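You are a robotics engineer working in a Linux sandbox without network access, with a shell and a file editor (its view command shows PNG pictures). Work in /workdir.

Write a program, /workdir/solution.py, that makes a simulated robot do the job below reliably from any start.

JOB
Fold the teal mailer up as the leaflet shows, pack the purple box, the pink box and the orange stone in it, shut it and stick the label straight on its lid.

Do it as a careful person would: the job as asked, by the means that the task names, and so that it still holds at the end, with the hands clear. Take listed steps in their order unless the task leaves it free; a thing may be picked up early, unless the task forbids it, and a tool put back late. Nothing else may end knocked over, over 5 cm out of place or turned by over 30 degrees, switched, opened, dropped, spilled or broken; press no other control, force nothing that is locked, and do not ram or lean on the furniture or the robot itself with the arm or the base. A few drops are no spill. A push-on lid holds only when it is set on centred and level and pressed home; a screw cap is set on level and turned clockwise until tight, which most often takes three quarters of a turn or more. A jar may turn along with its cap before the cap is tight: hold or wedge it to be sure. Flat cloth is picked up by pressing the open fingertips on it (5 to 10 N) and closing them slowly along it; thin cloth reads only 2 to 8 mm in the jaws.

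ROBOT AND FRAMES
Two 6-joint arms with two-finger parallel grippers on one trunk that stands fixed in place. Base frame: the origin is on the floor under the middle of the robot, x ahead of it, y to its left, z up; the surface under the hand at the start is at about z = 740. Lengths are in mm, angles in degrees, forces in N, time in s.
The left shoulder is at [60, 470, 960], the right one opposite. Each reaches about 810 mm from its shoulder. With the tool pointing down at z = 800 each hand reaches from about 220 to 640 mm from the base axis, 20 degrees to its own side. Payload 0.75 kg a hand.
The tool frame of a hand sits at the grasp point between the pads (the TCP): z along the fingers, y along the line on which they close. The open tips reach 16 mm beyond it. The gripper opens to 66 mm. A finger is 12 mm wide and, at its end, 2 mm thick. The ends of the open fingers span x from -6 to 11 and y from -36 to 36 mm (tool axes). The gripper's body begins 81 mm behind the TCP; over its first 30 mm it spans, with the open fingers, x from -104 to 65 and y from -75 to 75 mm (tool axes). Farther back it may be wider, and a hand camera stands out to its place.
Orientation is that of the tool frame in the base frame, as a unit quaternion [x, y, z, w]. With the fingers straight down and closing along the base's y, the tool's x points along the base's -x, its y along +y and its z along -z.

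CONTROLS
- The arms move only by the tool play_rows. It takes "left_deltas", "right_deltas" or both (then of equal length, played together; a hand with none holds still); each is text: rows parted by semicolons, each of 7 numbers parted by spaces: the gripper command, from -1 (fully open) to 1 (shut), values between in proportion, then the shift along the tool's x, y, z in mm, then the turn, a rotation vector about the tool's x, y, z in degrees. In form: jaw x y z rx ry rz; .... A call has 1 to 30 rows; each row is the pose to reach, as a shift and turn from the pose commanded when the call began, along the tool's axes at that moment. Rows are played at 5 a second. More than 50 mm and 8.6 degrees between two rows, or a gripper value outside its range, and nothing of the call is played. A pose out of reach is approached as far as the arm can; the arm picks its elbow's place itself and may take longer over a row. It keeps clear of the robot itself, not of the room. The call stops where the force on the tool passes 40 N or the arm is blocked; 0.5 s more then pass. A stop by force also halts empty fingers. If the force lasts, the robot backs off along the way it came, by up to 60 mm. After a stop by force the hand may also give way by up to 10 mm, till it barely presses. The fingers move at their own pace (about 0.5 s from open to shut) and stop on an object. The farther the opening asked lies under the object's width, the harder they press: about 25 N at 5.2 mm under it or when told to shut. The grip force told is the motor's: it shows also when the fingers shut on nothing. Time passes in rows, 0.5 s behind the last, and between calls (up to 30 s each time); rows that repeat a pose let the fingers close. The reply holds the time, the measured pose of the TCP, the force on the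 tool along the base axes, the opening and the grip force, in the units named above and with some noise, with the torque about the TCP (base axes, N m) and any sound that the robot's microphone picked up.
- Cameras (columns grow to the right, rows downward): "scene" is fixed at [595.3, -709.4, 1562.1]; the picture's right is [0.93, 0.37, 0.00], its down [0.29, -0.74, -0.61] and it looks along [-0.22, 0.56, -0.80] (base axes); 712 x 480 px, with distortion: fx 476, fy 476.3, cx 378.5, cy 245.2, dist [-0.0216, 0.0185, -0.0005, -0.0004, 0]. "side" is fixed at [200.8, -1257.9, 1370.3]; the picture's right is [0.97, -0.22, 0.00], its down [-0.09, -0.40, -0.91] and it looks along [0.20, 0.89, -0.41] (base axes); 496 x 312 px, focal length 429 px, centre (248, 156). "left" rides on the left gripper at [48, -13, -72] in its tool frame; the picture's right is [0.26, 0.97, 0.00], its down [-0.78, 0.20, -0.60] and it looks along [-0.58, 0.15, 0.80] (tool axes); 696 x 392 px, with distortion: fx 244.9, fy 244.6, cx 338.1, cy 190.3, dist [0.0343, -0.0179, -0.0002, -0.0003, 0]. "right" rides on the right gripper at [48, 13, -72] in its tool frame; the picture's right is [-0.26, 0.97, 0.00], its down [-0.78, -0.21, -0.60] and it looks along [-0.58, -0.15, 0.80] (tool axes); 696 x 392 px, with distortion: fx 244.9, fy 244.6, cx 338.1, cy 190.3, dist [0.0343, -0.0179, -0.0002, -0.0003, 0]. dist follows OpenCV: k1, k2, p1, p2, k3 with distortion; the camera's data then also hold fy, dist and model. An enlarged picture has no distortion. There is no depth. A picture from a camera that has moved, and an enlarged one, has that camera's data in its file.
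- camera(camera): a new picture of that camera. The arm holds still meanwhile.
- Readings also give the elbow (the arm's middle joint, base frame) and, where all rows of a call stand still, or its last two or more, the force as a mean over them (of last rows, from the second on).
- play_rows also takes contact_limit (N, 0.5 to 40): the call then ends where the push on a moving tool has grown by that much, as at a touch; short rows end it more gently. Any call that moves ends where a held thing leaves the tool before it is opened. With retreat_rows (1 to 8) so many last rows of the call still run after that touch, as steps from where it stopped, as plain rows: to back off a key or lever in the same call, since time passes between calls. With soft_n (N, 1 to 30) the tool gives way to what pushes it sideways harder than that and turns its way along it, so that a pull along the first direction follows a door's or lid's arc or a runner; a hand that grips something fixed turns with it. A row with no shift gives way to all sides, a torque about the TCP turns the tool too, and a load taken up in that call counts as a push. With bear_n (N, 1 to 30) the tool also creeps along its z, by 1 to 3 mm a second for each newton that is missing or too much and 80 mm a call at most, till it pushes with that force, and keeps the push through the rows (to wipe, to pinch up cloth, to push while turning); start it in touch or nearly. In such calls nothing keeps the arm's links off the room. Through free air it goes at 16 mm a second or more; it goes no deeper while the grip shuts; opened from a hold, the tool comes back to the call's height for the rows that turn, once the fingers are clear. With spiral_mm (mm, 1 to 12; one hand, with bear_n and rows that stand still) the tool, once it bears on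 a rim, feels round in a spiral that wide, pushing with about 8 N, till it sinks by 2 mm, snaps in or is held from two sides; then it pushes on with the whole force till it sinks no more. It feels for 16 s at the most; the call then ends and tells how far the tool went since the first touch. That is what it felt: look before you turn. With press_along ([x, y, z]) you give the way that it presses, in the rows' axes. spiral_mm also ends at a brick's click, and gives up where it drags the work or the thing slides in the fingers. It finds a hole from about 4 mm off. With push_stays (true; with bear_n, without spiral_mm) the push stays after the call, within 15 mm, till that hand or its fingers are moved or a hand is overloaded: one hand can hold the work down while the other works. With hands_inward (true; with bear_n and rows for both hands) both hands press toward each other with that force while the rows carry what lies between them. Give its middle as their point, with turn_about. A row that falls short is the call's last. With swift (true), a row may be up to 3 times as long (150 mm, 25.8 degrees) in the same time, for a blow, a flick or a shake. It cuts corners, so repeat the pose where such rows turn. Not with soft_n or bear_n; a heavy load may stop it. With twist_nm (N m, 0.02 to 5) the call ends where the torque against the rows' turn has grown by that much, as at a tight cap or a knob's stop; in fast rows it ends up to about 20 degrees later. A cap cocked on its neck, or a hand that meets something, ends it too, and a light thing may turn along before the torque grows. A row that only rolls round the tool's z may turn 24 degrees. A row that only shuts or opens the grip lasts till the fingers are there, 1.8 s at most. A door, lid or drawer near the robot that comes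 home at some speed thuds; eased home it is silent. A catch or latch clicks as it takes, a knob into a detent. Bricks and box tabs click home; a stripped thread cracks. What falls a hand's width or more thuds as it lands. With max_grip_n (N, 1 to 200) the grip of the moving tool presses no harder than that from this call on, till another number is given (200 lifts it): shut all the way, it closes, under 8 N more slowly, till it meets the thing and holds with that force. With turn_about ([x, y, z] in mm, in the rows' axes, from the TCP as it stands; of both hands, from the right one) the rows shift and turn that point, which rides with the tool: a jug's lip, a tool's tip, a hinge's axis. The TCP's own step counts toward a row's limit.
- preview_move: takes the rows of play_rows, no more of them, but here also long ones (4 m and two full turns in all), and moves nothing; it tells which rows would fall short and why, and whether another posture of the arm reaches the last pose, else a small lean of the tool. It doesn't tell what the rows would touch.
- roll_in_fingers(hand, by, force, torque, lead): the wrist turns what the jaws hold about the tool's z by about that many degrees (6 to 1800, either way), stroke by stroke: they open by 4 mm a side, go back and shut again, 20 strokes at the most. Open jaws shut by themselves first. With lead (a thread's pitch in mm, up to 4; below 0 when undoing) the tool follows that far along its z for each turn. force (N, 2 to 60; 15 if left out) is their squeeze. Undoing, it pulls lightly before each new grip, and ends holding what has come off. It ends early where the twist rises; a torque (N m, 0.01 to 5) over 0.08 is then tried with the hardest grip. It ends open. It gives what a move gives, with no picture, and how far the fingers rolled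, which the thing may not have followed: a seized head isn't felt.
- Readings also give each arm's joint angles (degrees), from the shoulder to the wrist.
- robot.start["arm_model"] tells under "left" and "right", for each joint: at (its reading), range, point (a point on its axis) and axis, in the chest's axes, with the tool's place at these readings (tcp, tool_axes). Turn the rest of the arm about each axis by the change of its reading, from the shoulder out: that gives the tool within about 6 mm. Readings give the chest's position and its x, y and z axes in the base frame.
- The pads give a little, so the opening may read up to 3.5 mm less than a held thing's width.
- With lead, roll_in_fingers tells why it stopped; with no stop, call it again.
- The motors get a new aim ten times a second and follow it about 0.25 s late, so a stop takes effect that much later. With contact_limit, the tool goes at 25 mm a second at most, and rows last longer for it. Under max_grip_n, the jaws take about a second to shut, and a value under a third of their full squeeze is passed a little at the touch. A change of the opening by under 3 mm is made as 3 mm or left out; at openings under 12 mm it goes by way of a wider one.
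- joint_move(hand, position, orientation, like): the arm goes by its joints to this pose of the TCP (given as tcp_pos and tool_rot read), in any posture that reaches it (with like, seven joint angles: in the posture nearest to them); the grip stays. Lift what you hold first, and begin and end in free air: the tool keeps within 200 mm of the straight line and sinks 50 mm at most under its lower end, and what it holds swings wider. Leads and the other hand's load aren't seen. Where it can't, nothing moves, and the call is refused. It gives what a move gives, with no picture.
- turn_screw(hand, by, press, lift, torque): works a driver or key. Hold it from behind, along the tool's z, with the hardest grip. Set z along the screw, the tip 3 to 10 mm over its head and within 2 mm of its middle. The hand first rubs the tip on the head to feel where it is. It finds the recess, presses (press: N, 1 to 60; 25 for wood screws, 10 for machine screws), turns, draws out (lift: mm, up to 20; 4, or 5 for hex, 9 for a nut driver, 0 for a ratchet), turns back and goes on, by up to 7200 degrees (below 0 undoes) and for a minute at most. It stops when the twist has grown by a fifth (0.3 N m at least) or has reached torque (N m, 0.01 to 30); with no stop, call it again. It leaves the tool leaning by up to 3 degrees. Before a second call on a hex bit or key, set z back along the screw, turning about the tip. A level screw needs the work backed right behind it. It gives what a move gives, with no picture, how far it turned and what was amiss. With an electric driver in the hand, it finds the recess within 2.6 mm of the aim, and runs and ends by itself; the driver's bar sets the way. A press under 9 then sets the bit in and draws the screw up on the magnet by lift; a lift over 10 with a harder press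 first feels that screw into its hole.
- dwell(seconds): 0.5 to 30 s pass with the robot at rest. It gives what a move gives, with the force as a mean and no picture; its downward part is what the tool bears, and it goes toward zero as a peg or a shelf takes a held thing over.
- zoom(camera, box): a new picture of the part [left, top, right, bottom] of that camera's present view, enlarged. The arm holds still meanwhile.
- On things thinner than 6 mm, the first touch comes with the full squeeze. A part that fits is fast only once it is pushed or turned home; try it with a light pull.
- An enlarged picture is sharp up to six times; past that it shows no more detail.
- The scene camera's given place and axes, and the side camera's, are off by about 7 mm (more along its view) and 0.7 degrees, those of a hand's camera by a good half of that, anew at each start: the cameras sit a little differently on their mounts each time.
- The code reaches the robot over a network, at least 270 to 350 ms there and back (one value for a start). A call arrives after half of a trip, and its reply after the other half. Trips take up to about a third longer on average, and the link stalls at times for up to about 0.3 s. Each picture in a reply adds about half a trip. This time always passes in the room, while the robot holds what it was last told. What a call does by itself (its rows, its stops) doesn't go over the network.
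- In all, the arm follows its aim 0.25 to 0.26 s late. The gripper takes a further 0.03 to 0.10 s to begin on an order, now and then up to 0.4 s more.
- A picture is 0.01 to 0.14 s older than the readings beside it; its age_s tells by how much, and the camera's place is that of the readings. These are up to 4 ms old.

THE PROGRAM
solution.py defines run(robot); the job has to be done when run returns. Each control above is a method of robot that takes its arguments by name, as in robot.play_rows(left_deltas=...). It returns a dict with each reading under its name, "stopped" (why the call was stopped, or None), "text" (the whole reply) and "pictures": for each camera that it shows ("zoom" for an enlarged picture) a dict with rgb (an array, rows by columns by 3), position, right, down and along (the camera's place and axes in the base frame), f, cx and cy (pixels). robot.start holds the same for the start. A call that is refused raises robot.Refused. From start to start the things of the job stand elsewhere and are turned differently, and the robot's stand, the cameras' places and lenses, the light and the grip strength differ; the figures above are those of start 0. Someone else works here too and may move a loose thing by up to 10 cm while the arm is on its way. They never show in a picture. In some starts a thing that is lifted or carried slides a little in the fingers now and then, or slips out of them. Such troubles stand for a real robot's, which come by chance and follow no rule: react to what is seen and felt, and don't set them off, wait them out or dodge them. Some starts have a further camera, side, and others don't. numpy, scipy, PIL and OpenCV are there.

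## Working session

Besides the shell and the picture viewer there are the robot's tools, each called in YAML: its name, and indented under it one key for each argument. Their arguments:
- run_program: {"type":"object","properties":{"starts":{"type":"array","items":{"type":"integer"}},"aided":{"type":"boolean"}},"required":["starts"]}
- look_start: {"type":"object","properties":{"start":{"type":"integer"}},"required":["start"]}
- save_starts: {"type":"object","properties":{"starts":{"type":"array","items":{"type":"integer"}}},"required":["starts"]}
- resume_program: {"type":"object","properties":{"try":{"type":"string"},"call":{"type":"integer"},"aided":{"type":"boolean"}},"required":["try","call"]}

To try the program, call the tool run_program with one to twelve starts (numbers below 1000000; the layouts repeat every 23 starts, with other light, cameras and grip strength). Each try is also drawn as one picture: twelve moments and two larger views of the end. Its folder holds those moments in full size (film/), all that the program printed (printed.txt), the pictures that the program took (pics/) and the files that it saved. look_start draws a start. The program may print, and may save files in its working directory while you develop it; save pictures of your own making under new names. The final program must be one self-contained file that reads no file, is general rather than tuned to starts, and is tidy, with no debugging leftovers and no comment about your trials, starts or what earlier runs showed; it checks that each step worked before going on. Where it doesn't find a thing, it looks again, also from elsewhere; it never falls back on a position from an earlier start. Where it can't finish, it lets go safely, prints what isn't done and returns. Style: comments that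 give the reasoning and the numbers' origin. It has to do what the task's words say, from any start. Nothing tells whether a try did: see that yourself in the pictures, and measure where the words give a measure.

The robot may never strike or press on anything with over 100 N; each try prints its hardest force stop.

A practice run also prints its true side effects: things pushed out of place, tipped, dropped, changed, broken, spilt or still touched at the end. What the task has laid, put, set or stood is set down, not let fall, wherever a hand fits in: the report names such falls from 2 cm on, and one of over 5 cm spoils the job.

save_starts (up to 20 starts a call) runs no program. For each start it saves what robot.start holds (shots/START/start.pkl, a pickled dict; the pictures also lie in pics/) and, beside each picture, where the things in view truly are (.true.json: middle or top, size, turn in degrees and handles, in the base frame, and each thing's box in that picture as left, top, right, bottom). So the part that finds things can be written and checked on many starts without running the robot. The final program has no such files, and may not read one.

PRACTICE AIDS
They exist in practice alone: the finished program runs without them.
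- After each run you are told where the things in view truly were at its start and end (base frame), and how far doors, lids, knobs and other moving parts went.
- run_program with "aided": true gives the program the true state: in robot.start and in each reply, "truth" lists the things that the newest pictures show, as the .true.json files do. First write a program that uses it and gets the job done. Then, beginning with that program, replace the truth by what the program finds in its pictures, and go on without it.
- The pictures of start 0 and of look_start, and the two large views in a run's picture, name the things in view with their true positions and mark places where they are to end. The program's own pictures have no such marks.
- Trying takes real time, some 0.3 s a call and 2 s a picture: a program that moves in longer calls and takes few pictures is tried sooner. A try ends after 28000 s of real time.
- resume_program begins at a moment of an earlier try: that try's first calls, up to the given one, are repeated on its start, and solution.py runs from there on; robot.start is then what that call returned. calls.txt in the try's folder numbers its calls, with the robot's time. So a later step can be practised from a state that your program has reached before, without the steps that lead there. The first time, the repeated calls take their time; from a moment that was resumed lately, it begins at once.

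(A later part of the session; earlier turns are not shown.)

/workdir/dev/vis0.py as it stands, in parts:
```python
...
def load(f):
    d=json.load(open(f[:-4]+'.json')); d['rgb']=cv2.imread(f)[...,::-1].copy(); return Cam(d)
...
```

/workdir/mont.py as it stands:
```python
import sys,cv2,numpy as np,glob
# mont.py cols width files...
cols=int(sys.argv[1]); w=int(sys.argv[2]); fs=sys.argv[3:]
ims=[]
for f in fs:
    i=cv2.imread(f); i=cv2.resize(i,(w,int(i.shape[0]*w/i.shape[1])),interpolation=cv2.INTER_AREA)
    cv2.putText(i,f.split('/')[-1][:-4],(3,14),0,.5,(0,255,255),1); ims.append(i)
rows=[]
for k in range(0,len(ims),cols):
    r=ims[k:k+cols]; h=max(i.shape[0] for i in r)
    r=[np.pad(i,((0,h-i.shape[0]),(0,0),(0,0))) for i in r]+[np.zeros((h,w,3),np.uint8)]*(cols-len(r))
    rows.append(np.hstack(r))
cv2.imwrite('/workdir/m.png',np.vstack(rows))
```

```bash
cd /workdir && cat src/b_see.py src/c_cal.py
```

```text
# ---------------------------------------------------------------- pictures

class View:
    """A picture with its camera. p and R (right, down, along) are the best known true pose."""

    def __init__(self, picture):
        self.rgb = np.asarray(picture["rgb"])[..., :3]
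        self.p = np.array(picture["position"], float)
        self.R = nearest_rotation(np.column_stack([picture["right"], picture["down"], picture["along"]]).astype(float))
        self.f = vec(picture["f"], picture.get("fy", picture["f"]))
        self.centre = vec(picture["cx"], picture["cy"]) - 0.5
        self.dist = np.array(picture.get("dist", np.zeros(5)), float)
        smooth = cv2.GaussianBlur(self.rgb.astype(np.float32), (0, 0), 0.6)
        red, green, blue = smooth[..., 0], smooth[..., 1], smooth[..., 2]
        # The card has half as much red as green and blue, under any of the lights; greys give 0.
        self.teal = (0.7 * green + 0.3 * blue - red) / (green + red + 30)
        self.bright = smooth.max(2)
        self.red = red

    def project(self, points, p=None, R=None):
        local = (points - (self.p if p is None else p)) @ (self.R if R is None else R)
        depth = np.maximum(local[..., 2], 1e-3)
        x, y = local[..., 0] / depth, local[..., 1] / depth
        k1, k2, p1, p2, k3 = self.dist
        r = np.minimum(x * x + y * y, 3.2)       # beyond the picture's corners the polynomial folds back
        gain = 1 + r * (k1 + r * (k2 + r * k3))
        return np.stack([x * gain + 2 * p1 * x * y + p2 * (r + 2 * x * x),
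                         y * gain + p1 * (r + 2 * y * y) + 2 * p2 * x * y], -1) * self.f + self.centre

    def rays(self, pixels):
        K = np.array([[self.f[0], 0, self.centre[0]], [0, self.f[1], self.centre[1]], [0, 0, 1]])
        flat = cv2.undistortPoints(np.asarray(pixels, float).reshape(-1, 1, 2), K, self.dist)[:, 0]
        return np.c_[flat, np.ones(len(flat))] @ self.R.T

    def on_plane(self, pixels, z):
        rays = self.rays(pixels)
        return self.p + rays * ((z - self.p[2]) / np.minimum(rays[:, 2:], -1e-3))


def sample(image, pixels):
    """Bilinear lookup; NaN outside the picture."""
    pixels = np.clip(pixels, -1e4, 1e4).astype(np.float32)
    shape = pixels.shape[:-1]
    if pixels.size == 0:
        return np.zeros(shape + image.shape[2:], np.float32)
    grid = pixels if pixels.ndim == 3 else pixels.reshape(-1, 1, 2)
    found = cv2.remap(image.astype(np.float32, copy=False), grid, None, cv2.INTER_LINEAR, borderValue=(np.nan,) * 4)
    return found.reshape(shape + image.shape[2:])


# ---------------------------------------------------------------- the mailer

# The blank in its own frame: origin in the middle of the floor panel, X to the right along the
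# box, Y towards the lid. Measured on rectified pictures of the flat card, which is 3 mm thick.
CARD = 3.0
HALF_X, HALF_Y, WALL = 93.3, 52.6, 58.0


def mirrored(half):
    return half + [(-x, y) for x, y in half[::-1] if x]


def panels():
    """name: (parent, a point on its crease, the way from the crease into the panel, outline)."""
    made = {
        "floor": (None, (0, 0), (0, 1), mirrored([(HALF_X, -HALF_Y), (HALF_X, HALF_Y)])),
        "front": ("floor", (0, -HALF_Y), (0, -1), mirrored([(0, -100), (7, -103), (10, -110), (91, -110), (91, -HALF_Y)])),
        "back": ("floor", (0, HALF_Y), (0, 1), mirrored([(91, HALF_Y), (91, 111.5)])),
        "lid": ("back", (0, 110.7), (0, 1), mirrored([(83, 111.5), (83, 213)])),
        "flap": ("lid", (0, 211.7), (0, 1), mirrored([(78, 213), (78, 240), (76, 250), (71, 257.5), (63, 262.5), (54, 264)])),
    }
    ear = [(91, 55), (135, 55), (139.5, 59), (139.5, 93), (114, 108), (91, 108.5)]
    for s, tag in ((-1, "L"), (1, "R")):
        for name, parent, crease, outline in (
                ("front ear", "front", 90.0, [(x, -y) for x, y in ear]),
                ("back ear", "back", 90.0, ear),
                ("wing", "lid", 82.0, [(83, 113), (100, 118.5), (110, 126.5), (120, 139), (132, 157), (132, 189), (83, 205)]),
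                ("outer", "floor", HALF_X, [(HALF_X, -54), (152.5, -54), (152.5, 54), (HALF_X, 54)]),
                ("top", "outer " + tag, 151.3, [(152.5, -50), (158.2, -49.7), (158.2, 49.7), (152.5, 50)]),
                ("inner", "top " + tag, 158.2, [(158.2, -49.7), (215.2, -46.7), (215.2, 46.7), (158.2, 49.7)])):
            made[f"{name} {tag}"] = (parent, (s * crease, 0), (s, 0), [(s * x, y) for x, y in outline])
    return {name: (parent, vec(*at, 0), vec(*way, 0), np.array(outline, float))
            for name, (parent, at, way, outline) in made.items()}


PANELS = panels()


def rim_samples():
    """Points every 4 mm round each panel: panel name, point, outward normal, and whether the edge is cut."""
    found = {}
    for name, (_, _, _, outline) in PANELS.items():
        turn = np.sign(cv2.contourArea(outline.astype(np.float32), True))
        points, normals = [], []
        for a, b in zip(outline, np.roll(outline, -1, 0)):
            length = np.linalg.norm(b - a)
            if length >= 7:
                along = (b - a) / length
                for t in np.linspace(2.5, length - 2.5, max(1, int(length / 4))):
                    points.append(np.r_[a + along * t, 0])
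                    normals.append(vec(along[1], -along[0], 0) * turn)
        found[name] = np.array(points), np.array(normals)
    return found


RIMS = rim_samples()


class Mailer:
    """Where the mailer lies and how far each crease is folded."""

    def __init__(self, x, y, yaw, angles=None):
        self.x, self.y, self.yaw = x, y, yaw
        self.angles = dict(angles or {name: 0.0 for name in PANELS if name != "floor"})

    def copy(self, **changes):
        made = Mailer(self.x, self.y, self.yaw, self.angles)
        made.__dict__.update(changes)
        return made

    def folded(self, angles):
        return Mailer(self.x, self.y, self.yaw, {**self.angles, **angles})

    @property
    def axes(self):
        return about_z(self.yaw)

    def at(self, x, y, z):
        """A point of the box's frame (z above the table) in the robot's frame."""
        return self.axes @ vec(x, y, z) + vec(self.x, self.y, TABLE)

    def local(self, point):
        return (np.asarray(point, float) - vec(self.x, self.y, TABLE)) @ self.axes

    def frames(self):
        """For each panel the rotation and shift that take the flat blank's mid-plane to its place."""
        frames = {"floor": (self.axes, vec(self.x, self.y, TABLE + CARD / 2))}
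        for name, (parent, crease, way, _) in PANELS.items():
            if parent:
                R, t = frames[parent]
                fold = turned(cross(way, UP) * self.angles[name])
                frames[name] = (R @ fold, t + R @ (crease - fold @ crease))
        return frames

    def on(self, name, x, y, z=0.0):
        """Where the blank's point (x, y) on this panel is, z off its mid-plane towards the inner face."""
        R, t = self.frames()[name]
        return R @ vec(x, y, z) + t


def inside(outline, points):
    """Which of the 2D points lie in the polygon."""
    a, b = outline, np.roll(outline, -1, 0)
    x, y = points[:, :1], points[:, 1:2]
    straddles = (a[:, 1] > y) != (b[:, 1] > y)
    with np.errstate(divide="ignore", invalid="ignore"):
        beyond = x < a[:, 0] + (y - a[:, 1]) * (b[:, 0] - a[:, 0]) / (b[:, 1] - a[:, 1])
    return (straddles & beyond).sum(1) % 2 == 1


def card_along(frames, eye, points):
    """How far along the ray from the eye through each point (1 = the point) the first panel lies."""
    first = np.full(len(points), np.inf)
    for name, (R, t) in frames.items():
        origin, rays = (eye - t) @ R, (points - eye) @ R
        outline = PANELS[name][3]
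        for face in (-CARD / 2, CARD / 2):
            with np.errstate(divide="ignore", invalid="ignore"):
                reach = (face - origin[2]) / rays[:, 2]
            hits = origin[:2] + rays[:, :2] * reach[:, None]
            near = np.flatnonzero((reach > 0) & (reach < first) & (hits > outline.min(0)).all(1) & (hits < outline.max(0)).all(1))
            near = near[inside(outline, hits[near])]
            first[near] = reach[near]
    return first


def outline_points(mailer, view, p, R):
    """The points of the card's faces that lie on its outline in this view.

    Returns their panel's name, their place on the blank, their pixels and the outline's normal there."""
    frames = mailer.frames()
    names, spots, points, normals, tangents = [], [], [], [], []
    for name, (Q, t) in frames.items():
        rim, out = RIMS[name]
        rim = rim + UP * CARD / 2 * np.sign((p - t) @ Q[:, 2])
        names += [name] * len(rim)
        spots.append(rim)
        points.append(rim @ Q.T + t)
        normals.append(out @ Q.T)
        tangents.append(np.cross(out, UP) @ Q.T)
    names, spots, points, normals, tangents = np.array(names), *map(np.vstack, (spots, points, normals, tangents))
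    pixels = view.project(points, p, R)
    height, width = view.teal.shape
    keep = ((points - p) @ R[:, 2] > 25) & (pixels > 4).all(1) & (pixels < (width - 5, height - 5)).all(1)
    names, spots, points, normals, tangents, pixels = (a[keep] for a in (names, spots, points, normals, tangents, pixels))
    sight = points - p
    sight /= np.linalg.norm(sight, axis=1)[:, None]
    side = np.cross(tangents, sight)
    side /= np.linalg.norm(side, axis=1)[:, None] + 1e-9
    facing = (side * normals).sum(1)
    side *= np.sign(facing)[:, None]
    keep = (np.abs(facing) > 0.15) & np.isinf(card_along(frames, p, points + 4 * side))
    along = view.project(points + 0.5 * tangents, p, R) - pixels
    across = np.c_[along[:, 1], -along[:, 0]] / (np.linalg.norm(along, axis=1)[:, None] + 1e-9)
    across *= np.sign((across * (view.project(points + 0.5 * side, p, R) - pixels)).sum(1))[:, None]
    return names[keep], spots[keep], pixels[keep], across[keep]


def teal_edges(view, pixels, across, reach):
    """Along each normal the nearest strong step from teal to something that is not the (black) robot."""
    steps = np.arange(-reach - 4, reach + 4.1, 0.5)
    line = pixels[:, None] + across[:, None] * steps[None, :, None]
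    teal, red = sample(view.teal, line), sample(view.red, line)
    drop = np.nan_to_num(teal[:, 6:-10] - teal[:, 10:-6])
    clean = (teal[:, 2:-14] > 0.13) & (teal[:, 14:-2] < 0.08) & (red[:, 16:] > 62)
    rank = np.where(clean, drop * (1 - 0.4 * np.abs(steps[8:-8]) / reach), 0)
    best, rows = rank.argmax(1), np.arange(len(pixels))
    window = np.clip(best[:, None] + np.arange(-3, 4), 0, drop.shape[1] - 1)
    weight = np.maximum(drop[rows[:, None], window], 0) ** 2 + 1e-9
    offset = (weight * steps[8:-8][window]).sum(1) / weight.sum(1)
    return pixels + across * offset[:, None], rank[rows, best] > 0.05


def fit_mailer(mailer, views, loose, camera_sigma, reaches=(24, 14, 8, 5, 3, 3)):
    """Fit the mailer's outline to the views.

    loose maps "x", "y", "yaw" and crease names to how far each may be off (one sigma); each camera may be
    off by camera_sigma (mm, degrees). Returns the fitted mailer, the cameras' poses, and details of the fit."""
    keys = list(loose)
    sigma = np.r_[[loose[k] for k in keys], np.tile(np.repeat(camera_sigma, 3), len(views))]
    x = np.zeros(len(sigma))

    def state(x):
        made = mailer.copy()
        for key, change in zip(keys, x):
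            if key in made.angles:
                made.angles[key] += change
            else:
                setattr(made, key, getattr(made, key) + change)
        shifts = x[len(keys):].reshape(-1, 6)
        return made, [(v.p + d[:3], turned(d[3:]) @ v.R) for v, d in zip(views, shifts)]

    def misses(x, matches):
        made, poses = state(x)
        frames = made.frames()
        out = []
        for view, pose, (groups, spots, target, across) in zip(views, poses, matches):
            points = np.empty_like(spots)
            for name, rows in groups.items():
                points[rows] = spots[rows] @ frames[name][0].T + frames[name][1]
            out.append(((view.project(points, *pose) - target) * across).sum(1))
        return np.concatenate(out)

    for reach in reaches:
        made, poses = state(x)
        matches, expected = [], 0
        for view, pose in zip(views, poses):
            names, spots, pixels, across = outline_points(made, view, *pose)
            target, seen = teal_edges(view, pixels, across, reach)
            expected += int((sample(view.red, pixels + 3 * across) > 62).sum() + (sample(view.teal, pixels + 3 * across) > 0.13).sum())
            groups = {name: np.flatnonzero(names[seen] == name) for name in set(names[seen])}
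            matches.append((groups, spots[seen], target[seen], across[seen]))
        scale = max(0.7, reach / 5)
        for _ in range(2):
            miss = misses(x, matches)
            J = np.column_stack([(misses(x + d, matches) - miss) / 0.02 for d in 0.02 * np.eye(len(x))])
            # Neighbouring points err alike, so a point counts as much as a pixel error of twice the scale.
            weight = 1 / (1 + (miss / scale) ** 2) / (2 * scale) ** 2
            information = (J.T * weight) @ J
            x = x - np.linalg.solve(information + np.diag(sigma ** -2.0), (J.T * weight) @ miss + x / sigma ** 2)
    good = int((np.abs(misses(x, matches)) < 1.5).sum())
    spread = np.sqrt(np.diag(np.linalg.inv(information + np.diag(sigma ** -2.0))))
    return (*state(x), dict(good=good, share=good / max(expected, 1), information=information, spread=dict(zip(keys, spread))))


# ---------------------------------------------------------------- finding the blank, calibrating the arms

def plan_view(view, image, z, cell, x_range=(100, 900), y_range=(-800, 700)):
    """An image laid out on a level plane: rows run along x, columns along y."""
    x, y = np.meshgrid(np.arange(*x_range, cell), np.arange(*y_range, cell), indexing="ij")
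    points = np.stack([x, y, np.full(x.shape, z)], -1).astype(float)
    ahead = (points - view.p) @ view.R[:, 2] > 0.45 * np.linalg.norm(points - view.p, axis=-1)
    return sample(image, np.where(ahead[..., None], view.project(points), -99)), points


def find_blank(views):
    """Search every place and turn for the flat blank. Returns it and the share of it that was matched."""
    cell, half = 5, 60
    evidence = 0
    for view in views:
        teal, points = plan_view(view, view.teal, TABLE + CARD, cell)
        red = plan_view(view, view.red, TABLE + CARD, cell)[0]
        evidence = evidence + np.where(teal > 0.13, 1.0, np.where(red > 75, -1.0, 0.0))
    evidence = np.clip(evidence, -1, 1).astype(np.float32)
    best = (-np.inf, None)
    for yaw in range(0, 360, 4):
        shape = np.zeros((2 * half + 1,) * 2, np.uint8)
        for _, _, _, outline in PANELS.values():
            cv2.fillPoly(shape, [np.round((outline @ about_z(yaw)[:2, :2].T)[:, ::-1] / cell + half).astype(np.int32)], 1)
        template = 2.0 * shape - cv2.dilate(shape, np.ones((9, 9), np.uint8))
        score = cv2.filter2D(evidence, -1, template.astype(np.float32), borderType=cv2.BORDER_CONSTANT)
        at = np.unravel_index(score.argmax(), score.shape)
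        if score[at] / shape.sum() > best[0]:
            best = (score[at] / shape.sum(), Mailer(*points[at][:2], wrap(yaw)))
    return best[1], best[0]


def finger_wire(opening):
    """Points on the outline of the last 25 mm of both fingers, as the hand camera sees them, and points just past them."""
    edges = (((12.4, 12.8, -9), (7.2, 2.2, 16), 7), ((7.2, 0, 16), (-2.5, 0, 16), 3), ((-2.5, 0, 16), (-11.1, 2.3, -9), 7))
    points, beyond = [], []
    for s in (-1, 1):
        for a, b, count in edges:
            a, b = (vec(v[0], s * (v[1] + opening / 2), v[2]) for v in (a, b))
            for f in np.linspace(0.15, 0.85, count) if count > 3 else (0.35, 0.55, 0.75):
                points.append(a + (b - a) * f)
                beyond.append(points[-1] + 0.3 * s * unit(b - a))
    return np.array(points), np.array(beyond)


def camera_seat(arm, views):
    """How far the hand camera sits from its nominal place, from the open fingers' outline in its pictures."""
    view = views[0]
    image = np.mean([v.bright for v in views], 0)       # the fingers stay, the background averages out
    points, beyond = finger_wire(66)

    def pixels(shift):
        return view.project(points - shift, arm.lens, arm.lens_axes)

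    along = view.project(beyond, arm.lens, arm.lens_axes) - pixels(0)
    out = np.c_[-along[:, 1], along[:, 0]] / np.linalg.norm(along, axis=1)[:, None]
    grid = np.stack(np.meshgrid(*[np.arange(-13.0, 14)] * 3), -1).reshape(-1, 1, 3)
    tone = np.log(image + 15)
    contrast = np.clip(sample(tone, pixels(grid) + 2 * out) - sample(tone, pixels(grid) - 2 * out), -0.5, 0.7)
    shift = grid[np.argmax(contrast.mean(1) - 2e-4 * (grid[:, 0] ** 2).sum(1)), 0]
    steps = np.arange(-4, 4.1, 0.25)
    for _ in range(3):
        line = sample(image, pixels(shift)[:, None] + out[:, None] * steps[None, :, None])
        rise = np.maximum(line[:, 8:] - line[:, :-8], 0) ** 4 + 1e-6
        target = pixels(shift) + out * ((rise * steps[4:-4]).sum(1) / rise.sum(1))[:, None]
        shift = least_squares(lambda d: np.r_[((pixels(d) - target) * out).sum(1), 0.05 * d], shift, loss="soft_l1", f_scale=0.4).x
    return shift


class Sighting:
    """A hand camera's pose relative to the mailer, with the arm's readings at that moment."""

    def __init__(self, arm, mailer, pose, information):
        self.side, self.q, self.way, self.load = arm.side, arm.q.copy(), arm.way.copy(), arm.load_signs(arm.q)
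        self.p, self.R = mailer.local(pose[0]), mailer.axes.T @ pose[1]
        into = np.kron(np.eye(2), mailer.axes)
        # What the error model leaves unexplained is about 0.7 mm and 0.15 degrees.
        covariance = np.linalg.inv(into.T @ information @ into + 1e-4 * np.eye(6)) + np.diag([0.5] * 3 + [0.02] * 3)
        self.whiten = np.linalg.cholesky(np.linalg.inv(covariance)).T


def calibrate(arms, mailer, sightings, seats):
    """Fit both arms' errors and the mailer's place to the sightings. Returns the mailer and each sighting's misfit."""
    sigma = {side: ERROR_SIGMA.copy() for side in SIDES}
    prior = {side: np.zeros(30) for side in SIDES}
    for side, seat in seats.items():
        prior[side][SEAT][:3], sigma[side][SEAT][:3] = seat, 0.4

    def misses(side, error, place):
        placed = Mailer(*place)
        out = [(error - prior[side]) / sigma[side]]
        for s in sightings:
            if s.side == side:
                p, R = arms[side].camera_pose(s.q, error, s.way, s.load)
                out.append(s.whiten @ np.r_[placed.local(p) - s.p, np.degrees(cv2.Rodrigues(placed.axes.T @ R @ s.R.T)[0].ravel())])
        return np.concatenate(out)

    x = np.r_[arms["left"].error, arms["right"].error, mailer.x, mailer.y, mailer.yaw]
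    for _ in range(4):
        normal, gradient, misfit = np.eye(63) * 1e-4, np.zeros(63), []
        for k, side in enumerate(SIDES):
            columns = np.r_[30 * k:30 * k + 30, 60:63]
            own = x[columns]
            miss = misses(side, own[:30], own[30:])
            J = np.column_stack([(misses(side, (own + d)[:30], (own + d)[30:]) - miss) / 0.01 for d in 0.01 * np.eye(33)])
            size = np.sqrt((miss[30:].reshape(-1, 6) ** 2).mean(1))
            weight = np.r_[np.ones(30), np.repeat(1 / np.maximum(size / 1.5, 1), 6)]
            normal[np.ix_(columns, columns)] += (J.T * weight) @ J
            gradient[columns] += (J.T * weight) @ miss
            misfit += list(size)
        x = x - np.linalg.solve(normal, gradient)
    arms["left"].error, arms["right"].error = x[:30], x[30:60]
    return mailer.copy(x=x[60], y=x[61], yaw=x[62]), np.array(misfit)


class Eyes(Rig):
    """The robot with its cameras."""

    def __init__(self, robot):
        super().__init__(robot)
        self.fixed = {}          # the fixed cameras' corrected poses
        self.mailer = None

    def look(self, camera, box=None):
        if box is None:
            view = View(self.call("camera", camera=camera)["pictures"][camera])
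        else:
            view = View(self.call("zoom", camera=camera, box=[int(v) for v in box])["pictures"]["zoom"])
        if camera in SIDES:
            view.p, view.R = self.arms[camera].camera_pose(self.arms[camera].q)
        elif camera in self.fixed:
            view.p, view.R = self.fixed[camera]
        return view

    def rest(self, side):
        """The hand's station beside the work, high and out of the cameras' way."""
        return vec(300, 400 * self.arms[side].sign, 1000), tool_axes(-UP, vec(0, 1, 0)), -1

    def sight(self, side, sightings):
        """Take a hand picture of the flat blank and note where it was taken from."""
        arm, view = self.arms[side], self.look(side)
        wide = sum(s.side == side for s in sightings) < 3
        tries = [self.mailer] + ([find_blank([view])[0]] if wide else [])
        fits = [(fit_mailer(m, [view], {}, (12, 4), (40, 28, 20, 14, 8, 5, 3, 3) if wide else (20, 14, 8, 5, 3, 3)), m) for m in tries]
        (_, poses, fit), placed = max(fits, key=lambda f: f[0][2]["good"])
        if fit["good"] >= 60 and fit["share"] > 0.6:
            sightings.append(Sighting(arm, placed, poses[0], fit["information"]))
        return view, fit
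```

```bash
cd /workdir && cat src/d_shape.py src/z_dev.py build.py L off.py lay.py; sed -n '/^def run/,$p' runs/008_start22/solution.py
```

```text
# ---------------------------------------------------------------- the hand's shape

class Solid:
    """A convex part of the hand, from rectangular sections (depth behind the tips, x from, x to, y from, y to)."""

    def __init__(self, *sections):
        rings = np.array([[(x0, y0, -d), (x1, y0, -d), (x1, y1, -d), (x0, y1, -d)] for d, x0, x1, y0, y1 in sections], float)
        self.planes = np.unique(ConvexHull(rings.reshape(-1, 3)).equations.round(4), axis=0)
        edges = [(r[k], r[k - 1]) for r in rings for k in range(4)] + [(a[k], b[k]) for a, b in zip(rings, rings[1:]) for k in range(4)]
        self.points = np.vstack([np.linspace(a, b, int(np.linalg.norm(b - a) / 16) + 2) for a, b in edges])
        self.points = np.unique(self.points.round(2), axis=0)

    def distance(self, points):
        return (points @ self.planes[:, :3].T + self.planes[:, 3]).max(1)


# Measured on pictures of the gripper; the origin is the point between the fingertips' ends.
FINGER = Solid((0, -4.8, 4.9, 0, 2.2), (30, -16, 14, 0, 14), (65, -28, 28, 0, 25), (90, -28, 28, 0, 25))
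PALM = (Solid((88, -32, 28, -75, 75), (125, -32, 28, -75, 75)),       # rail
        Solid((125, -37, 33, -35, 35), (245, -37, 33, -35, 35)),      # motor and wrist
        Solid((86, 28, 64, -26, 26), (122, 28, 64, -26, 26)),         # the camera in use
        Solid((100, -114, -32, -26, 26), (165, -114, -32, -26, 26)))  # the stalk opposite


def hand_points(tip, R, opening):
    finger = FINGER.points + (0, opening / 2, 0)
    return np.vstack([finger, finger * (1, -1, 1)] + [part.points for part in PALM]) @ R.T + tip


def hand_distance(tip, R, opening, points, fingers=True):
    """How far each point is from the hand, and from its palm alone if fingers is False."""
    local = (points - tip) @ R
    parts = [part.distance(local) for part in PALM]
    if fingers:
        parts.append(FINGER.distance(np.c_[local[:, 0], np.abs(local[:, 1]) - opening / 2, local[:, 2]]))
    return np.min(parts, axis=0)


def plate_distance(points):
    """From the plate that carries the robot's arms."""
    return np.max([points[:, 0] - 175, points[:, 2] - 833], axis=0)


def card_points(mailer, names=PANELS):
    frames = mailer.frames()
    return np.vstack([SURFACES[name] @ frames[name][0].T + frames[name][1] for name in names])


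def surface_samples(name):
    outline = PANELS[name][3]
    grid = np.stack(np.meshgrid(*[np.arange(a + 4, b, 10) for a, b in zip(outline.min(0), outline.max(0))]), -1).reshape(-1, 2)
    grid = grid[inside(outline, grid)]
    return np.vstack([RIMS[name][0], np.c_[grid, np.zeros(len(grid))]])


SURFACES = {name: surface_samples(name) for name in PANELS}

# ---------------------------------------------------------------- development only
import pickle, os, time, traceback
np.set_printoptions(precision=1, suppress=True, linewidth=220)
LOG = open('log.txt', 'a', buffering=1)
def log(*a): print(*a, file=LOG)
_call = Rig.call
def _counted(self, name, **k):
    r = _call(self, name, **k)
    self.n = getattr(self, 'n', 0) + 1
    if r.get('stopped') or 'out of reach' in r['text'] or 'microphone' in r['text'] or 'sound' in r['text']:
        log('  !', self.n, [l for l in r['text'].split('\n') if not l.startswith(('left_', 'right_', 'chest', 't:')) and 'allow a turn' not in l])
    if 'truth' in r:
        self.truth = getattr(self, 'truth', {})
        for t in r['truth']: self.truth[t['name'].replace('teal mailer ', '')] = dict(t, n=self.n)
    return r
Rig.call = _counted
def save(job, name):
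    d = {k: v for k, v in job.__dict__.items() if k not in ('robot', 'reply', 'arms', 'mailer')}
    d['arms'] = {s: a.__dict__ for s, a in job.arms.items()}; d['mailer'] = job.mailer and job.mailer.__dict__
    pickle.dump(d, open(f'ck_{name}.pkl', 'wb')); log('CHECKPOINT', name, 'call', job.n)
def restore(cls, robot, path):
    d = pickle.load(open('/workdir/runs/' + path, 'rb')); job = cls.__new__(cls); job.__dict__.update(d); job.robot = robot; job.reply = robot.start
    job.arms = {}
    for s, a in d['arms'].items():
        job.arms[s] = Arm.__new__(Arm); job.arms[s].__dict__.update(a)
    if d['mailer']: job.mailer = Mailer(0, 0, 0); job.mailer.__dict__.update(d['mailer'])
    return job
def angles(job, tag=''):
    T = job.truth; m = T.get('teal mailer')
    log(job.n, tag, 'T:', m['centre'], m['yaw'], m['tilt'], {k.replace('left ', 'L').replace('right ', 'R').replace(' wall', ''): round(t['now']) for k, t in T.items() if 'now' in t and t['n'] == job.n and abs(t['now']) > 1})
def snap(job, tag='', side=None, centre=None, size=200):
    if side: v = job.look(side)
    else:
        if not hasattr(job, 'scene0'): w = job.look('scene'); job.scene0 = (w.p, w.R, w.f, w.centre)
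        p, R, f, c = job.scene0; q = ((job.mailer.at(0, 20, 40) if centre is None else centre) - p) @ R; u = q[:2] / q[2] * f + c; h = size * f[0] / q[2]
        v = job.look('scene', [max(0, u[0] - h), max(0, u[1] - h * .7), min(712, u[0] + h), min(480, u[1] + h * .7)])
    os.makedirs('s', exist_ok=True); cv2.imwrite(f's/{job.n:04d}_{tag}.png', v.rgb[..., ::-1])
    if hasattr(job, 'truth'): angles(job, tag)
    return v
def state(job, side, tag=''):
    a = job.arms[side]; t, R = a.tip()
    log(job.n, tag, side[0], 'tip', job.mailer.local(t), 'lag', job.mailer.axes.T @ (t - a.aim()[0]), 'F', job.mailer.axes.T @ a.force, 'q', a.q.round(), 'o', a.opening)
def H(J, z, y): return J.mailer.axes @ tool_axes(z, y)
def F(J, p, R, which=0, o=0): return (J.mailer.at(*p) - which * o / 2 * R[:, 1], R, jaw_for(o))
def retruth(J):
    m=J.truth['teal mailer']; J.mailer.x,J.mailer.y=m['centre'][:2]; J.mailer.yaw=m['yaw']
def pick(J,side,p,z,y):
    """of the two rolls, the one with the wrist nearest its middle"""
    a=J.arms[side]; best=None
    for s in (1,-1):
        R=H(J,z,s*np.array(y,float)); q,m=a.posture(J.mailer.at(*p),R,a.q)
        c=m*50+abs(q[5])
        if best is None or c<best[0]: best=(c,R)
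    return best[1]

def face(J,z,x):
    z=unit(z); return H(J,z,cross(z,np.array(x,float)))
import sys,glob
src=''.join(open(f).read() for f in sorted(glob.glob('/workdir/src/[a-y]_*.py')))
if len(sys.argv)>1: src+=open('/workdir/src/z_dev.py').read()+'\n'+open(sys.argv[1]).read()
compile(src,'solution.py','exec'); open('/workdir/solution.py','w').write(src)
#!/bin/bash
# last run: log + montage of snaps
d=$(ls -d /workdir/runs/* | tail -1); echo $d; cat $d/log.txt | cut -c1-${W:-330}; tail -5 $d/printed.txt
ls $d/s/*.png >/dev/null 2>&1 && python3 /workdir/mont.py ${1:-4} ${2:-400} $d/s/*.png
"""offline helpers: exec the sources, a fake robot for dry runs"""
import glob,pickle,os,sys
exec(''.join(open(f).read() for f in sorted(glob.glob('/workdir/src/[a-y]_*.py'))))
np.set_printoptions(precision=1, suppress=True, linewidth=220)
START=pickle.load(open('/workdir/shots/0/start.pkl','rb'))
ARMS={s:Arm(s,START) for s in SIDES}
def ik(side,tip,R):
    a=ARMS[side]; best=None
    for q6 in (0,-120,120):
        q=a.home.copy(); q[5]=q6
        q,m=a.posture(tip,R,q)
        if best is None or m<best[1]-.5: best=(q,m)
    return best
def report(side,m,tip,R,o,other=None):
    q,miss=ik(side,tip,R); P=hand_points(tip,R,o); a=ARMS[side]
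    far=P[np.linalg.norm(P-tip,axis=1)>45+o/2]
    card={n:hand_distance(tip,R,o,card_points(m,[n])).min()-1.5 for n in PANELS}
    s=f"{side[0]} q{q.round()} miss{miss:.0f} table{far[:,2].min()-740:.0f} plate{plate_distance(P).min():.0f} "+str({k:round(v) for k,v in card.items() if v<6})
    if other: s+=f" other{hand_distance(*other,P).min():.0f}"
    return s
def draw(m,hands,views=((0,0),(90,0),(0,90)),s=1.3,size=(420,340),c=(0,20,70)):
    ims=[]
    for az,el in views:
        im=np.full((size[1],size[0],3),255,np.uint8)
        r=vec(cosd(az),sind(az),0); f=vec(-sind(az)*cosd(el),cosd(az)*cosd(el),-sind(el)); d=cross(f,r)
        def px(P):
            L=m.local(P)-c; return np.round(np.c_[L@r,L@d]*s*.75+np.array(size)/2).astype(np.int32)
        for n,(R,t) in m.frames().items():
            o=PANELS[n][3]; cv2.polylines(im,[px(np.c_[o,np.zeros(len(o))]@R.T+t)],True,(140,140,0),1,cv2.LINE_AA)
        for (tip,R,o),col in zip(hands,((0,0,200),(200,0,0),(0,150,0),(150,0,150),(0,0,0))):
            f_=FINGER.points+(0,o/2,0)
            for P in [f_,f_*(1,-1,1)]+[p.points for p in PALM]:
                cv2.polylines(im,[cv2.convexHull(px(P@R.T+tip))],True,col,1,cv2.LINE_AA)
        ims.append(im)
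    return np.hstack(ims)
import json,glob
def truth(s):
    T={}
    for f in glob.glob(f'/workdir/shots/{s}/pics/*.true.json'):
        for t in json.load(open(f))['things']: T[t['name']]=t
    return T
if __name__=='__main__':
  for s in range(23):
    T=truth(s); 
    print(s,*[f"{n[:4]}({T[n]['centre'][0]:.0f},{T[n]['centre'][1]:.0f},{T[n]['yaw']:.0f})" if n in T else n[:4]+'?' for n in ('teal mailer','purple box','pink box','orange stone','label')], 'side' if glob.glob(f'shots/{s}/pics/*side.png') else '')
def run(robot):
    J=Eyes(robot)
    J.move(left=[J.rest('left')],right=[J.rest('right')],step=40,turn=7)
    v=J.look('scene'); J.mailer,sc=find_blank([v]); log(J.mailer.x,J.mailer.y,J.mailer.yaw,sc)
    S=[]; seats={}
    for side in SIDES:
        a=J.arms[side]; s=a.sign; views=[]
        c=J.mailer.at(0,20,0); out=unit(np.r_[(c-a.points[0])[:2],0]); lat=cross(UP,out)*s
        # back from centre, height, lean out, lean across, roll
        for back,h,lo,la,roll in [(90,230,5,0,0),(60,150,15,-20,40),(60,110,35,-25,0),(20,110,35,25,10),(50,120,10,30,-50),(40,100,25,0,-100),(-10,100,15,-30,90),(-20,90,30,10,150),(100,90,0,0,50)]:
            z=unit(-UP+out*np.tan(np.radians(lo))+lat*np.tan(np.radians(la)))
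            R=tool_axes(z,cross(UP,out))@turned([0,0,s*roll])
            try: J.move(**{side:[(c-out*back+UP*h,R)]},step=40,turn=7)
            except GiveUp as e: log(e); continue
            t=time.time(); v,fit=J.sight(side,S); views.append(v)
            if len(views)==3: seats[side]=camera_seat(a,views)
            if len(views)<=3: J.mailer,mis=calibrate(J.arms,J.mailer,S,seats)
            log(side,fit['good'],round(fit['share'],2),a.q.round(),a.tip()[0]-a.aim()[0],round(time.time()-t,1))
        seats[side]=camera_seat(a,views)
        J.mailer,mis=calibrate(J.arms,J.mailer,S,seats)
        log(side,mis,a.error.round(2).tolist(),a.trail.round(2).tolist())
        J.move(**{side:[(c-out*100+UP*200,R),J.rest(side)]},step=40,turn=7)
    log(J.mailer.x,J.mailer.y,J.mailer.yaw)
    snap(J,'cal'); save(J,'cal')
```

View /workdir/start0/pics/000_scene.png

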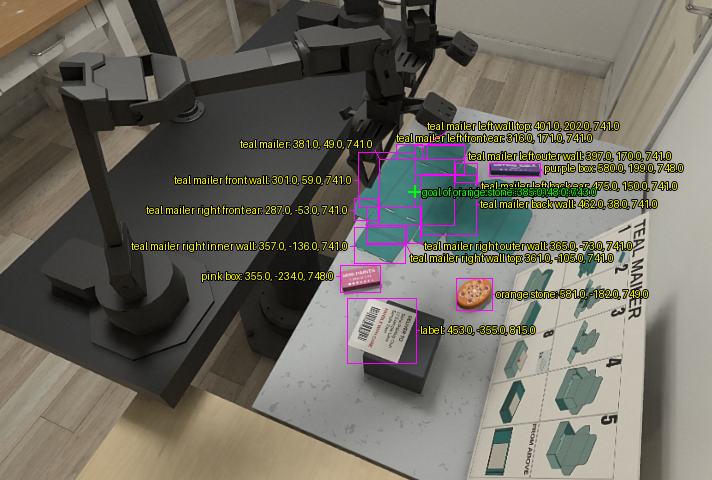

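```bash
cd /workdir && python3 lay.py && ls runs/021_start22 runs/016_start22 dev pics && cat x.py && cat shots/0/pics/000_scene.true.json | head -c 5000
```

```text
0 teal(381,49,-98) purp(580,199,20) pink(355,-234,34) oran(581,-182,150) labe(453,-355,-90) side
1 teal(351,30,-58) purp(395,362,-48) pink(281,-380,-35) oran(314,-218,92) labe(472,-249,-108) side
2 teal(399,59,-20) purp(297,378,162) pink(260,-95,17) oran(294,-320,62) labe(442,-296,-88) side
3 teal(376,25,-98) purp(508,326,2) pink(448,-295,95) oran(545,-173,-21) labe(529,-357,-110) side
4 teal(301,-17,-107) purp(244,231,1) pink(230,-417,86) oran(429,-262,146) labe(331,-420,-68) side
5 teal(394,-1,12) purp(337,313,18) pink(319,-443,2) oran(356,-308,-178) labe(438,-372,-74) side
6 teal(424,191,-52) purp(380,442,-11) pink(350,-108,-104) oran(436,-104,-16) labe(427,-298,-99) side
7 teal(303,18,-108) purp(400,328,-10) pink(293,-352,-120) oran(288,-235,48) labe(408,-267,-109) side
8 teal(323,133,-91) purp(458,416,160) pink(297,-286,-3) oran(535,-92,90) labe(421,-211,-90) side
9 teal(437,146,69) purp(372,387,77) pink(305,-273,-58) oran(419,-168,-131) labe(422,-352,-85) side
10 teal(344,-70,-93) purp(391,240,153) pink(262,-416,25) oran(324,-319,-69) labe(447,-293,-100) side
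11 teal(446,136,117) purp(401,390,118) pink(369,-229,36) oran(436,-375,-9) labe(542,-172,-80) side
12 teal(325,-34,-79) purp(369,262,164) pink(334,-389,-89) oran(340,-503,-156) labe(474,-346,-102) side
13 teal(348,19,-62) purp(394,367,179) pink(472,-389,47) oran(338,-230,-71) labe(494,-239,-88) side
14 teal(290,113,-97) purp(358,374,8) pink(250,-313,132) oran(405,-95,164) labe(346,-230,-98) side
15 teal(362,59,-66) purp(357,342,98) pink(302,-375,-5) oran(325,-241,-36) labe(490,-303,-64) side
16 teal(411,126,-68) purp(503,397,-157) pink(421,-117,-25) oran(579,-117,106) labe(515,-282,-84) side
17 teal(343,92,-67) purp(541,377,-80) pink(330,-287,38) oran(330,-158,5) labe(493,-103,-88) side
18 teal(358,-63,-100) purp(313,223,40) pink(338,-461,-130) oran(319,-571,-67) labe(430,-477,-97) side
19 teal(365,91,-89) purp(353,401,27) pink(457,-286,51) oran(309,-181,44) labe(477,-117,-101) side
20 teal(345,138,52) purp(347,383,129) pink(371,-79,-77) oran(351,-309,-117) labe(443,-279,-85) side
21 teal(319,-85,-80) purp(374,215,131) pink(237,-374,144) oran(352,-450,-17) labe(455,-327,-90) side
22 teal(352,-22,-92) purp(481,242,-166) pink(259,-388,-93) oran(404,-512,-100) labe(342,-363,-90) side
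dev:
__pycache__
kin0.py
lib0.py
vis0.py

pics:

runs/016_start22:
calls.txt
ck_hem.pkl
ck_outer.pkl
film
film.png
log.txt
pics
printed.txt
s
solution.py

runs/021_start22:
K.pkl
calls.txt
film
film.png
log.txt
pics
printed.txt
solution.py
def run(robot):
    J=restore(Eyes,robot,'008_start22/ck_cal.pkl'); D=[]
    def rec(side):
        a=J.arms[side]; t,R,P,A=a.chain(a.q); M=np.array(J.reply[side+'_wrist_torque'])
        tau=np.cross(A,(t-P)/1000)@a.force+A@M
        D.append((side,a.q_command-a.q,tau))
    for side,X in (('left',-20),):
        s=J.arms[side].sign
        for z,y in (([.5*s,0,-1],[0,1,0]),([0,0,-1],[1,0,0])):
            R=pick(J,side,(X,-135,0),z,y); X0=-180*s; Y0=100
            J.move(**{side:[F(J,(X0,Y0,100),R,0,66),F(J,(X0,Y0,15),R,0,66)]}); rec(side); J.move(**{side:[F(J,(X0,Y0,8),R,0,66)]},step=3); rec(side)
            for dx,dy,dz,roll in ((0,0,2,0),(0,0,0,0),(0,0,-1,0),(6,0,-1,0),(-6,0,-1,0),(0,6,-1,0),(0,-6,-1,0),(0,0,-1,4),(0,0,20,0)):
                J.move(**{side:[F(J,(X0+dx,Y0+dy,dz),R@turned([0,0,roll]),0,66)]},free=False,step=3); rec(side); state(J,side)
        J.move(**{side:[J.rest(side)]})
    pickle.dump(D,open('K.pkl','wb'))
{"time_s": 0.0, "things": [{"name": "teal mailer", "centre": [381.0, 49.0, 741.0], "size": [186.0, 105.0, 3.0], "yaw": -98.0, "tilt": 0, "foot_top_z": [740.0, 743.0], "box": [379, 159, 454, 225]}, {"name": "purple box", "centre": [580.0, 199.0, 748.0], "size": [118.0, 28.0, 16.0], "yaw": 20.0, "tilt": 0, "foot_top_z": [740.0, 756.0], "box": [489, 163, 540, 176]}, {"name": "teal mailer inside", "top": [385.0, 48.0, 743.0], "size": [142.0, 78.0], "yaw": -98.0}, {"name": "pink box", "centre": [355.0, -234.0, 748.0], "size": [78.0, 40.0, 16.0], "yaw": 34.0, "tilt": 0, "foot_top_z": [740.0, 756.0], "box": [340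, 265, 380, 292]}, {"name": "orange stone", "centre": [581.0, -182.0, 749.0], "size": [53.0, 83.0, 18.0], "yaw": 150.0, "tilt": 0, "foot_top_z": [740.0, 758.0], "box": [456, 278, 492, 310]}, {"name": "label", "centre": [453.0, -355.0, 815.0], "size": [100.0, 92.0, 0.0], "yaw": -90.0, "tilt": 0, "foot_top_z": [814.0, 816.0], "box": [347, 298, 416, 363]}, {"name": "teal mailer front wall", "centre": [301.0, 59.0, 741.0], "moves": "turns", "axis": [0.13, 0.99, 0.0], "pivot": [329.0, 56.0, 741.0], "now": -0.0, "shut_open": [90.0, 0.0], "box": [358, 152, 415, 207]}, {"name": "teal mailer left front ear", "centre": [316.0, 171.0, 741.0], "handles": [[323.0, 188.0, 741.0]], "moves": "turns", "axis": [0.99, -0.13, 0.0], "pivot": [311.0, 149.0, 741.0], "now": -0.0, "shut_open": [90.0, 0.0], "box": [396, 144, 422, 159]}, {"name": "teal mailer left outer wall", "centre": [397.0, 170.0, 741.0], "moves": "turns", "axis": [0.99, -0.13, 0.0], "pivot": [393.0, 141.0, 741.0], "now": -0.0, "shut_open": [90.0, 0.0], "box": [415, 145, 464, 174]}, {"name": "teal mailer back wall", "centre": [462.0, 38.0, 741.0], "moves": "turns", "axis": [-0.13, -0.99, 0.0], "pivot": [433.0, 42.0, 741.0], "now": -0.0, "shut_open": [90.0, 0.0], "box": [421, 175, 476, 235]}, {"name": "teal mailer right front ear", "centre": [287.0, -53.0, 741.0], "handles": [[288.0, -71.0, 741.0]], "moves": "turns", "axis": [-0.99, 0.13, 0.0], "pivot": [288.0, -30.0, 741.0], "now": -0.0, "shut_open": [90.0, 0.0], "box": [354, 198, 378, 220]}, {"name": "teal mailer right outer wall", "centre": [365.0, -73.0, 741.0], "moves": "turns", "axis": [-0.99, 0.13, 0.0], "pivot": [369.0, -44.0, 741.0], "now": -0.0, "shut_open": [90.0, 0.0], "box": [366, 207, 420, 243]}, {"name": "teal mailer left wall top", "centre": [401.0, 202.0, 741.0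], "moves": "turns", "axis": [0.99, -0.13, 0.0], "pivot": [401.0, 199.0, 741.0], "now": 0.0, "shut_open": [90.0, 0.0], "box": [427, 144, 464, 159]}, {"name": "teal mailer left back ear", "centre": [475.0, 150.0, 741.0], "handles": [[474.0, 168.0, 741.0]], "moves": "turns", "axis": [0.99, -0.13, 0.0], "pivot": [474.0, 127.0, 741.0], "now": 0.0, "shut_open": [90.0, 0.0], "box": [455, 163, 477, 182]}, {"name": "teal mailer right inner wall", "centre": [357.0, -136.0, 741.0], "handles": [[354.0, -157.0, 741.0]], "moves": "turns", "axis": [-0.99, 0.13, 0.0], "pivot": [360.0, -108.0, 741.0], "now": 0.0, "shut_open": [90.0, 0.0], "box": [354, 227, 405, 263]}, {"name": "teal mailer right wall top", "centre": [361.0, -105.0, 741.0], "moves": "turns", "axis": [-0.99, 0.13, 0.0], "pivot": [361.0, -101.0, 741.0], "now": 0.0, "shut_open": [90.0, 0.0], "box": [366, 225, 406, 244]}]}
```

```bash
cd /workdir && ls runs/003_start2/pics runs/004_start0/pics | head -60; ls runs/016_start22/s; cat runs/016_start22/log.txt | cut -c1-260 | tail -50; sed -n '/^def run/,$p' runs/016_start22/solution.py
```

```text
runs/003_start2/pics:
000_left.json
000_left.png
000_right.json
000_right.png
000_scene.json
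000_scene.png
000_side.json
000_side.png
001_zoom.json
001_zoom.png
002_zoom.json
002_zoom.png
003_zoom.json
003_zoom.png
004_zoom.json
004_zoom.png
005_zoom.json
005_zoom.png

runs/004_start0/pics:
000_left.json
000_left.png
000_right.json
000_right.png
000_scene.json
000_scene.png
000_side.json
000_side.png
003_left.json
003_left.png
005_left.json
005_left.png
008_left.json
008_left.png
010_left.json
010_left.png
013_left.json
013_left.png
015_left.json
015_left.png
018_left.json
018_left.png
020_left.json
020_left.png
023_scene.json
023_scene.png
024_zoom.json
024_zoom.png
026_right.json
026_right.png
029_right.json
029_right.png
031_right.json
031_right.png
034_right.json
034_right.png
036_right.json
036_right.png
0076_pk90.png
0078_rel90.png
0080_pk180.png
0082_rel180.png
0084_around.png
0086_pinch.png
0088_o45.png
0091_o90.png
0093_orel.png
0094_orel.png
75  l tip [-131.5    4.3   61.7] lag [-3.8  4.3 -1.4] F [-5.2 -3.5  1.3] q [ 41.  27. 105.  34.  36.  15.] o 66.0
76 pk90 T: [358.0, -24.0, 741.0] -94.0 0 {'Linner': 13, 'Lwall top': 26, 'Louter': 24}
78 rel90 T: [358.0, -24.0, 741.0] -94.0 0 {'Linner': 3, 'Lwall top': 11, 'Louter': 8}
79  l tip [-77.7   2.7  23.7] lag [-1.   2.7  1.9] F [-5.  -4.   3.7] q [46. 37. 96. 35. 33. 19.] o 66.0
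80 pk180 T: [361.0, -29.0, 741.0] -96.0 0 {'Linner': 154, 'Lwall top': 25, 'Louter': 3}
82 rel180 T: [361.0, -29.0, 741.0] -96.0 0 {'Linner': 84, 'Lwall top': 12, 'Louter': 5}
CHECKPOINT hem call 82
84 around T: [361.0, -29.0, 741.0] -96.0 0 {'Linner': 84, 'Lwall top': 12, 'Louter': 5}
85  l tip [-156.4   -2.    40.1] lag [ 0.6 -2.  -1.9] F [1.1 0.4 1.1] q [48. 34. 94.  1. 52. 45.] o 2.4
86 pinch T: [361.0, -28.0, 741.0] -95.0 0 {'Linner': 76, 'Lwall top': 9, 'Louter': 5}
87  l tip [-137.6   -3.5   80.4] lag [ 0.3 -3.5 -2.6] F [-3.9 -4.2 -3. ] q [50. 32. 88.  1. 60. 47.] o 2.4
88 o45 T: [361.0, -27.0, 742.0] -95.0 0 {'Linner': 38, 'Lwall top': 8, 'Louter': 45}
90  l tip [-97.   -1.1  98.5] lag [-3.6 -1.1 -1.5] F [-7.2 -5.8  0.3] q [53. 36. 76.  1. 68. 51.] o 2.8
91 o90 T: [363.0, -28.0, 741.0] -96.0 0 {'Linner': 4, 'Lwall top': 7, 'Louter': 83}
93 orel T: [363.0, -28.0, 741.0] -96.0 0 {'Linner': 42, 'Lwall top': 11, 'Louter': 40}
94 orel T: [363.0, -28.0, 741.0] -96.0 0 {'Linner': 42, 'Lwall top': 11, 'Louter': 40}
CHECKPOINT outer call 94
def run(robot):
    J=restore(Eyes,robot,'015_start22/ck_lifted.pkl'); retruth(J)
    def RR(l): return H(J,[sind(l),0,-cosd(l)],[-1,0,0])
    R=RR(10)
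    def S(x,z,R=R,o=66): return F(J,(x,0,z),R,1,o)
    def P(t,x,o=0,R=R,op=66):
        p=J.mailer.local(J.mailer.folded({'outer L':o,'top L':t/2,'inner L':t/2}).on('inner L',-x,0,-1.5)); return S(p[0],max(p[2]-2,1),R,op)
    J.move(left=[S(-226,80),S(-226,3)],settle=1)
    J.move(left=[S(-211,2)],step=4,free=False)
    path=lambda a,b:[P(t,np.interp(t,[0,45,80],[210,210,203]),R=RR(np.interp(t,[30,70],[10,25]))) for t in np.linspace(a,b,int(abs(b-a)/7)+2)]
    J.move(left=path(10,90),free=False); state(J,'left'); snap(J,'pk90','left')
    J.move(left=[S(-225,30,RR(25))]); snap(J,'rel90','left')
    J.move(left=path(40,180),free=False); state(J,'left'); snap(J,'pk180','left')
    J.move(left=path(180,70)); snap(J,'rel180','left')
    save(J,'hem')
    R=RR(0)
    J.move(left=[F(J,(-157,0,75),R,0,66),F(J,(-157,0,42),R,0,40)],settle=1); snap(J,'around','left')
    J.move(left=[F(J,(-157,0,42),R,0,0)]*4,max_grip_n=8,free=False); state(J,'left'); snap(J,'pinch','left')
    def Q(o): return F(J,(-93.3-58*cosd(o)-5*cosd(o),0,58*sind(o)+42),R,0,0)
    for peak in (45,90):
        J.move(left=[Q(o) for o in np.arange(5,peak+1,8)]+[Q(peak)],free=False); state(J,'left'); snap(J,f'o{peak}','left')
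        if peak==45: J.move(left=[Q(o) for o in np.arange(45,0,-8)],free=False)
    J.move(left=[Q(90)[:2]+(-1,)]*3+[F(J,(-110,0,150),R,0,66)]); snap(J,'orel','left'); snap(J,'orel')
    save(J,'outer')
```

```bash
cd /workdir && python3 mont.py 3 600 runs/003_start2/pics/00[1-5]_zoom.png runs/016_start22/s/0094_orel.png; python3 -c "
import json
for s in (0,):
    import glob
    T={}
    for f in glob.glob('shots/0/pics/*.true.json'):
        for t in json.load(open(f))['things']: T[t['name']]=t
    for k,t in T.items(): print(k,{a:b for a,b in t.items() if a not in ('name','box','axis','pivot','moves')})
"
```

```text
teal mailer {'centre': [381.0, 49.0, 741.0], 'size': [186.0, 105.0, 3.0], 'yaw': -98.0, 'tilt': 0, 'foot_top_z': [740.0, 743.0]}
purple box {'centre': [580.0, 199.0, 748.0], 'size': [118.0, 28.0, 16.0], 'yaw': 20.0, 'tilt': 0, 'foot_top_z': [740.0, 756.0]}
teal mailer inside {'top': [385.0, 48.0, 743.0], 'size': [142.0, 78.0], 'yaw': -98.0}
pink box {'centre': [355.0, -234.0, 748.0], 'size': [78.0, 40.0, 16.0], 'yaw': 34.0, 'tilt': 0, 'foot_top_z': [740.0, 756.0]}
orange stone {'centre': [581.0, -182.0, 749.0], 'size': [53.0, 83.0, 18.0], 'yaw': 150.0, 'tilt': 0, 'foot_top_z': [740.0, 758.0]}
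label {'centre': [453.0, -355.0, 815.0], 'size': [100.0, 92.0, 0.0], 'yaw': -90.0, 'tilt': 0, 'foot_top_z': [814.0, 816.0]}
teal mailer front wall {'centre': [301.0, 59.0, 741.0], 'now': -0.0, 'shut_open': [90.0, 0.0]}
teal mailer left front ear {'centre': [316.0, 171.0, 741.0], 'handles': [[323.0, 188.0, 741.0]], 'now': -0.0, 'shut_open': [90.0, 0.0]}
teal mailer left outer wall {'centre': [397.0, 170.0, 741.0], 'now': -0.0, 'shut_open': [90.0, 0.0]}
teal mailer back wall {'centre': [462.0, 38.0, 741.0], 'now': -0.0, 'shut_open': [90.0, 0.0]}
teal mailer right front ear {'centre': [287.0, -53.0, 741.0], 'handles': [[288.0, -71.0, 741.0]], 'now': -0.0, 'shut_open': [90.0, 0.0]}
teal mailer right outer wall {'centre': [365.0, -73.0, 741.0], 'now': -0.0, 'shut_open': [90.0, 0.0]}
teal mailer left wall top {'centre': [401.0, 202.0, 741.0], 'now': 0.0, 'shut_open': [90.0, 0.0]}
teal mailer left back ear {'centre': [475.0, 150.0, 741.0], 'handles': [[474.0, 168.0, 741.0]], 'now': 0.0, 'shut_open': [90.0, 0.0]}
teal mailer right inner wall {'centre': [357.0, -136.0, 741.0], 'handles': [[354.0, -157.0, 741.0]], 'now': 0.0, 'shut_open': [90.0, 0.0]}
teal mailer right wall top {'centre': [361.0, -105.0, 741.0], 'now': 0.0, 'shut_open': [90.0, 0.0]}
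```

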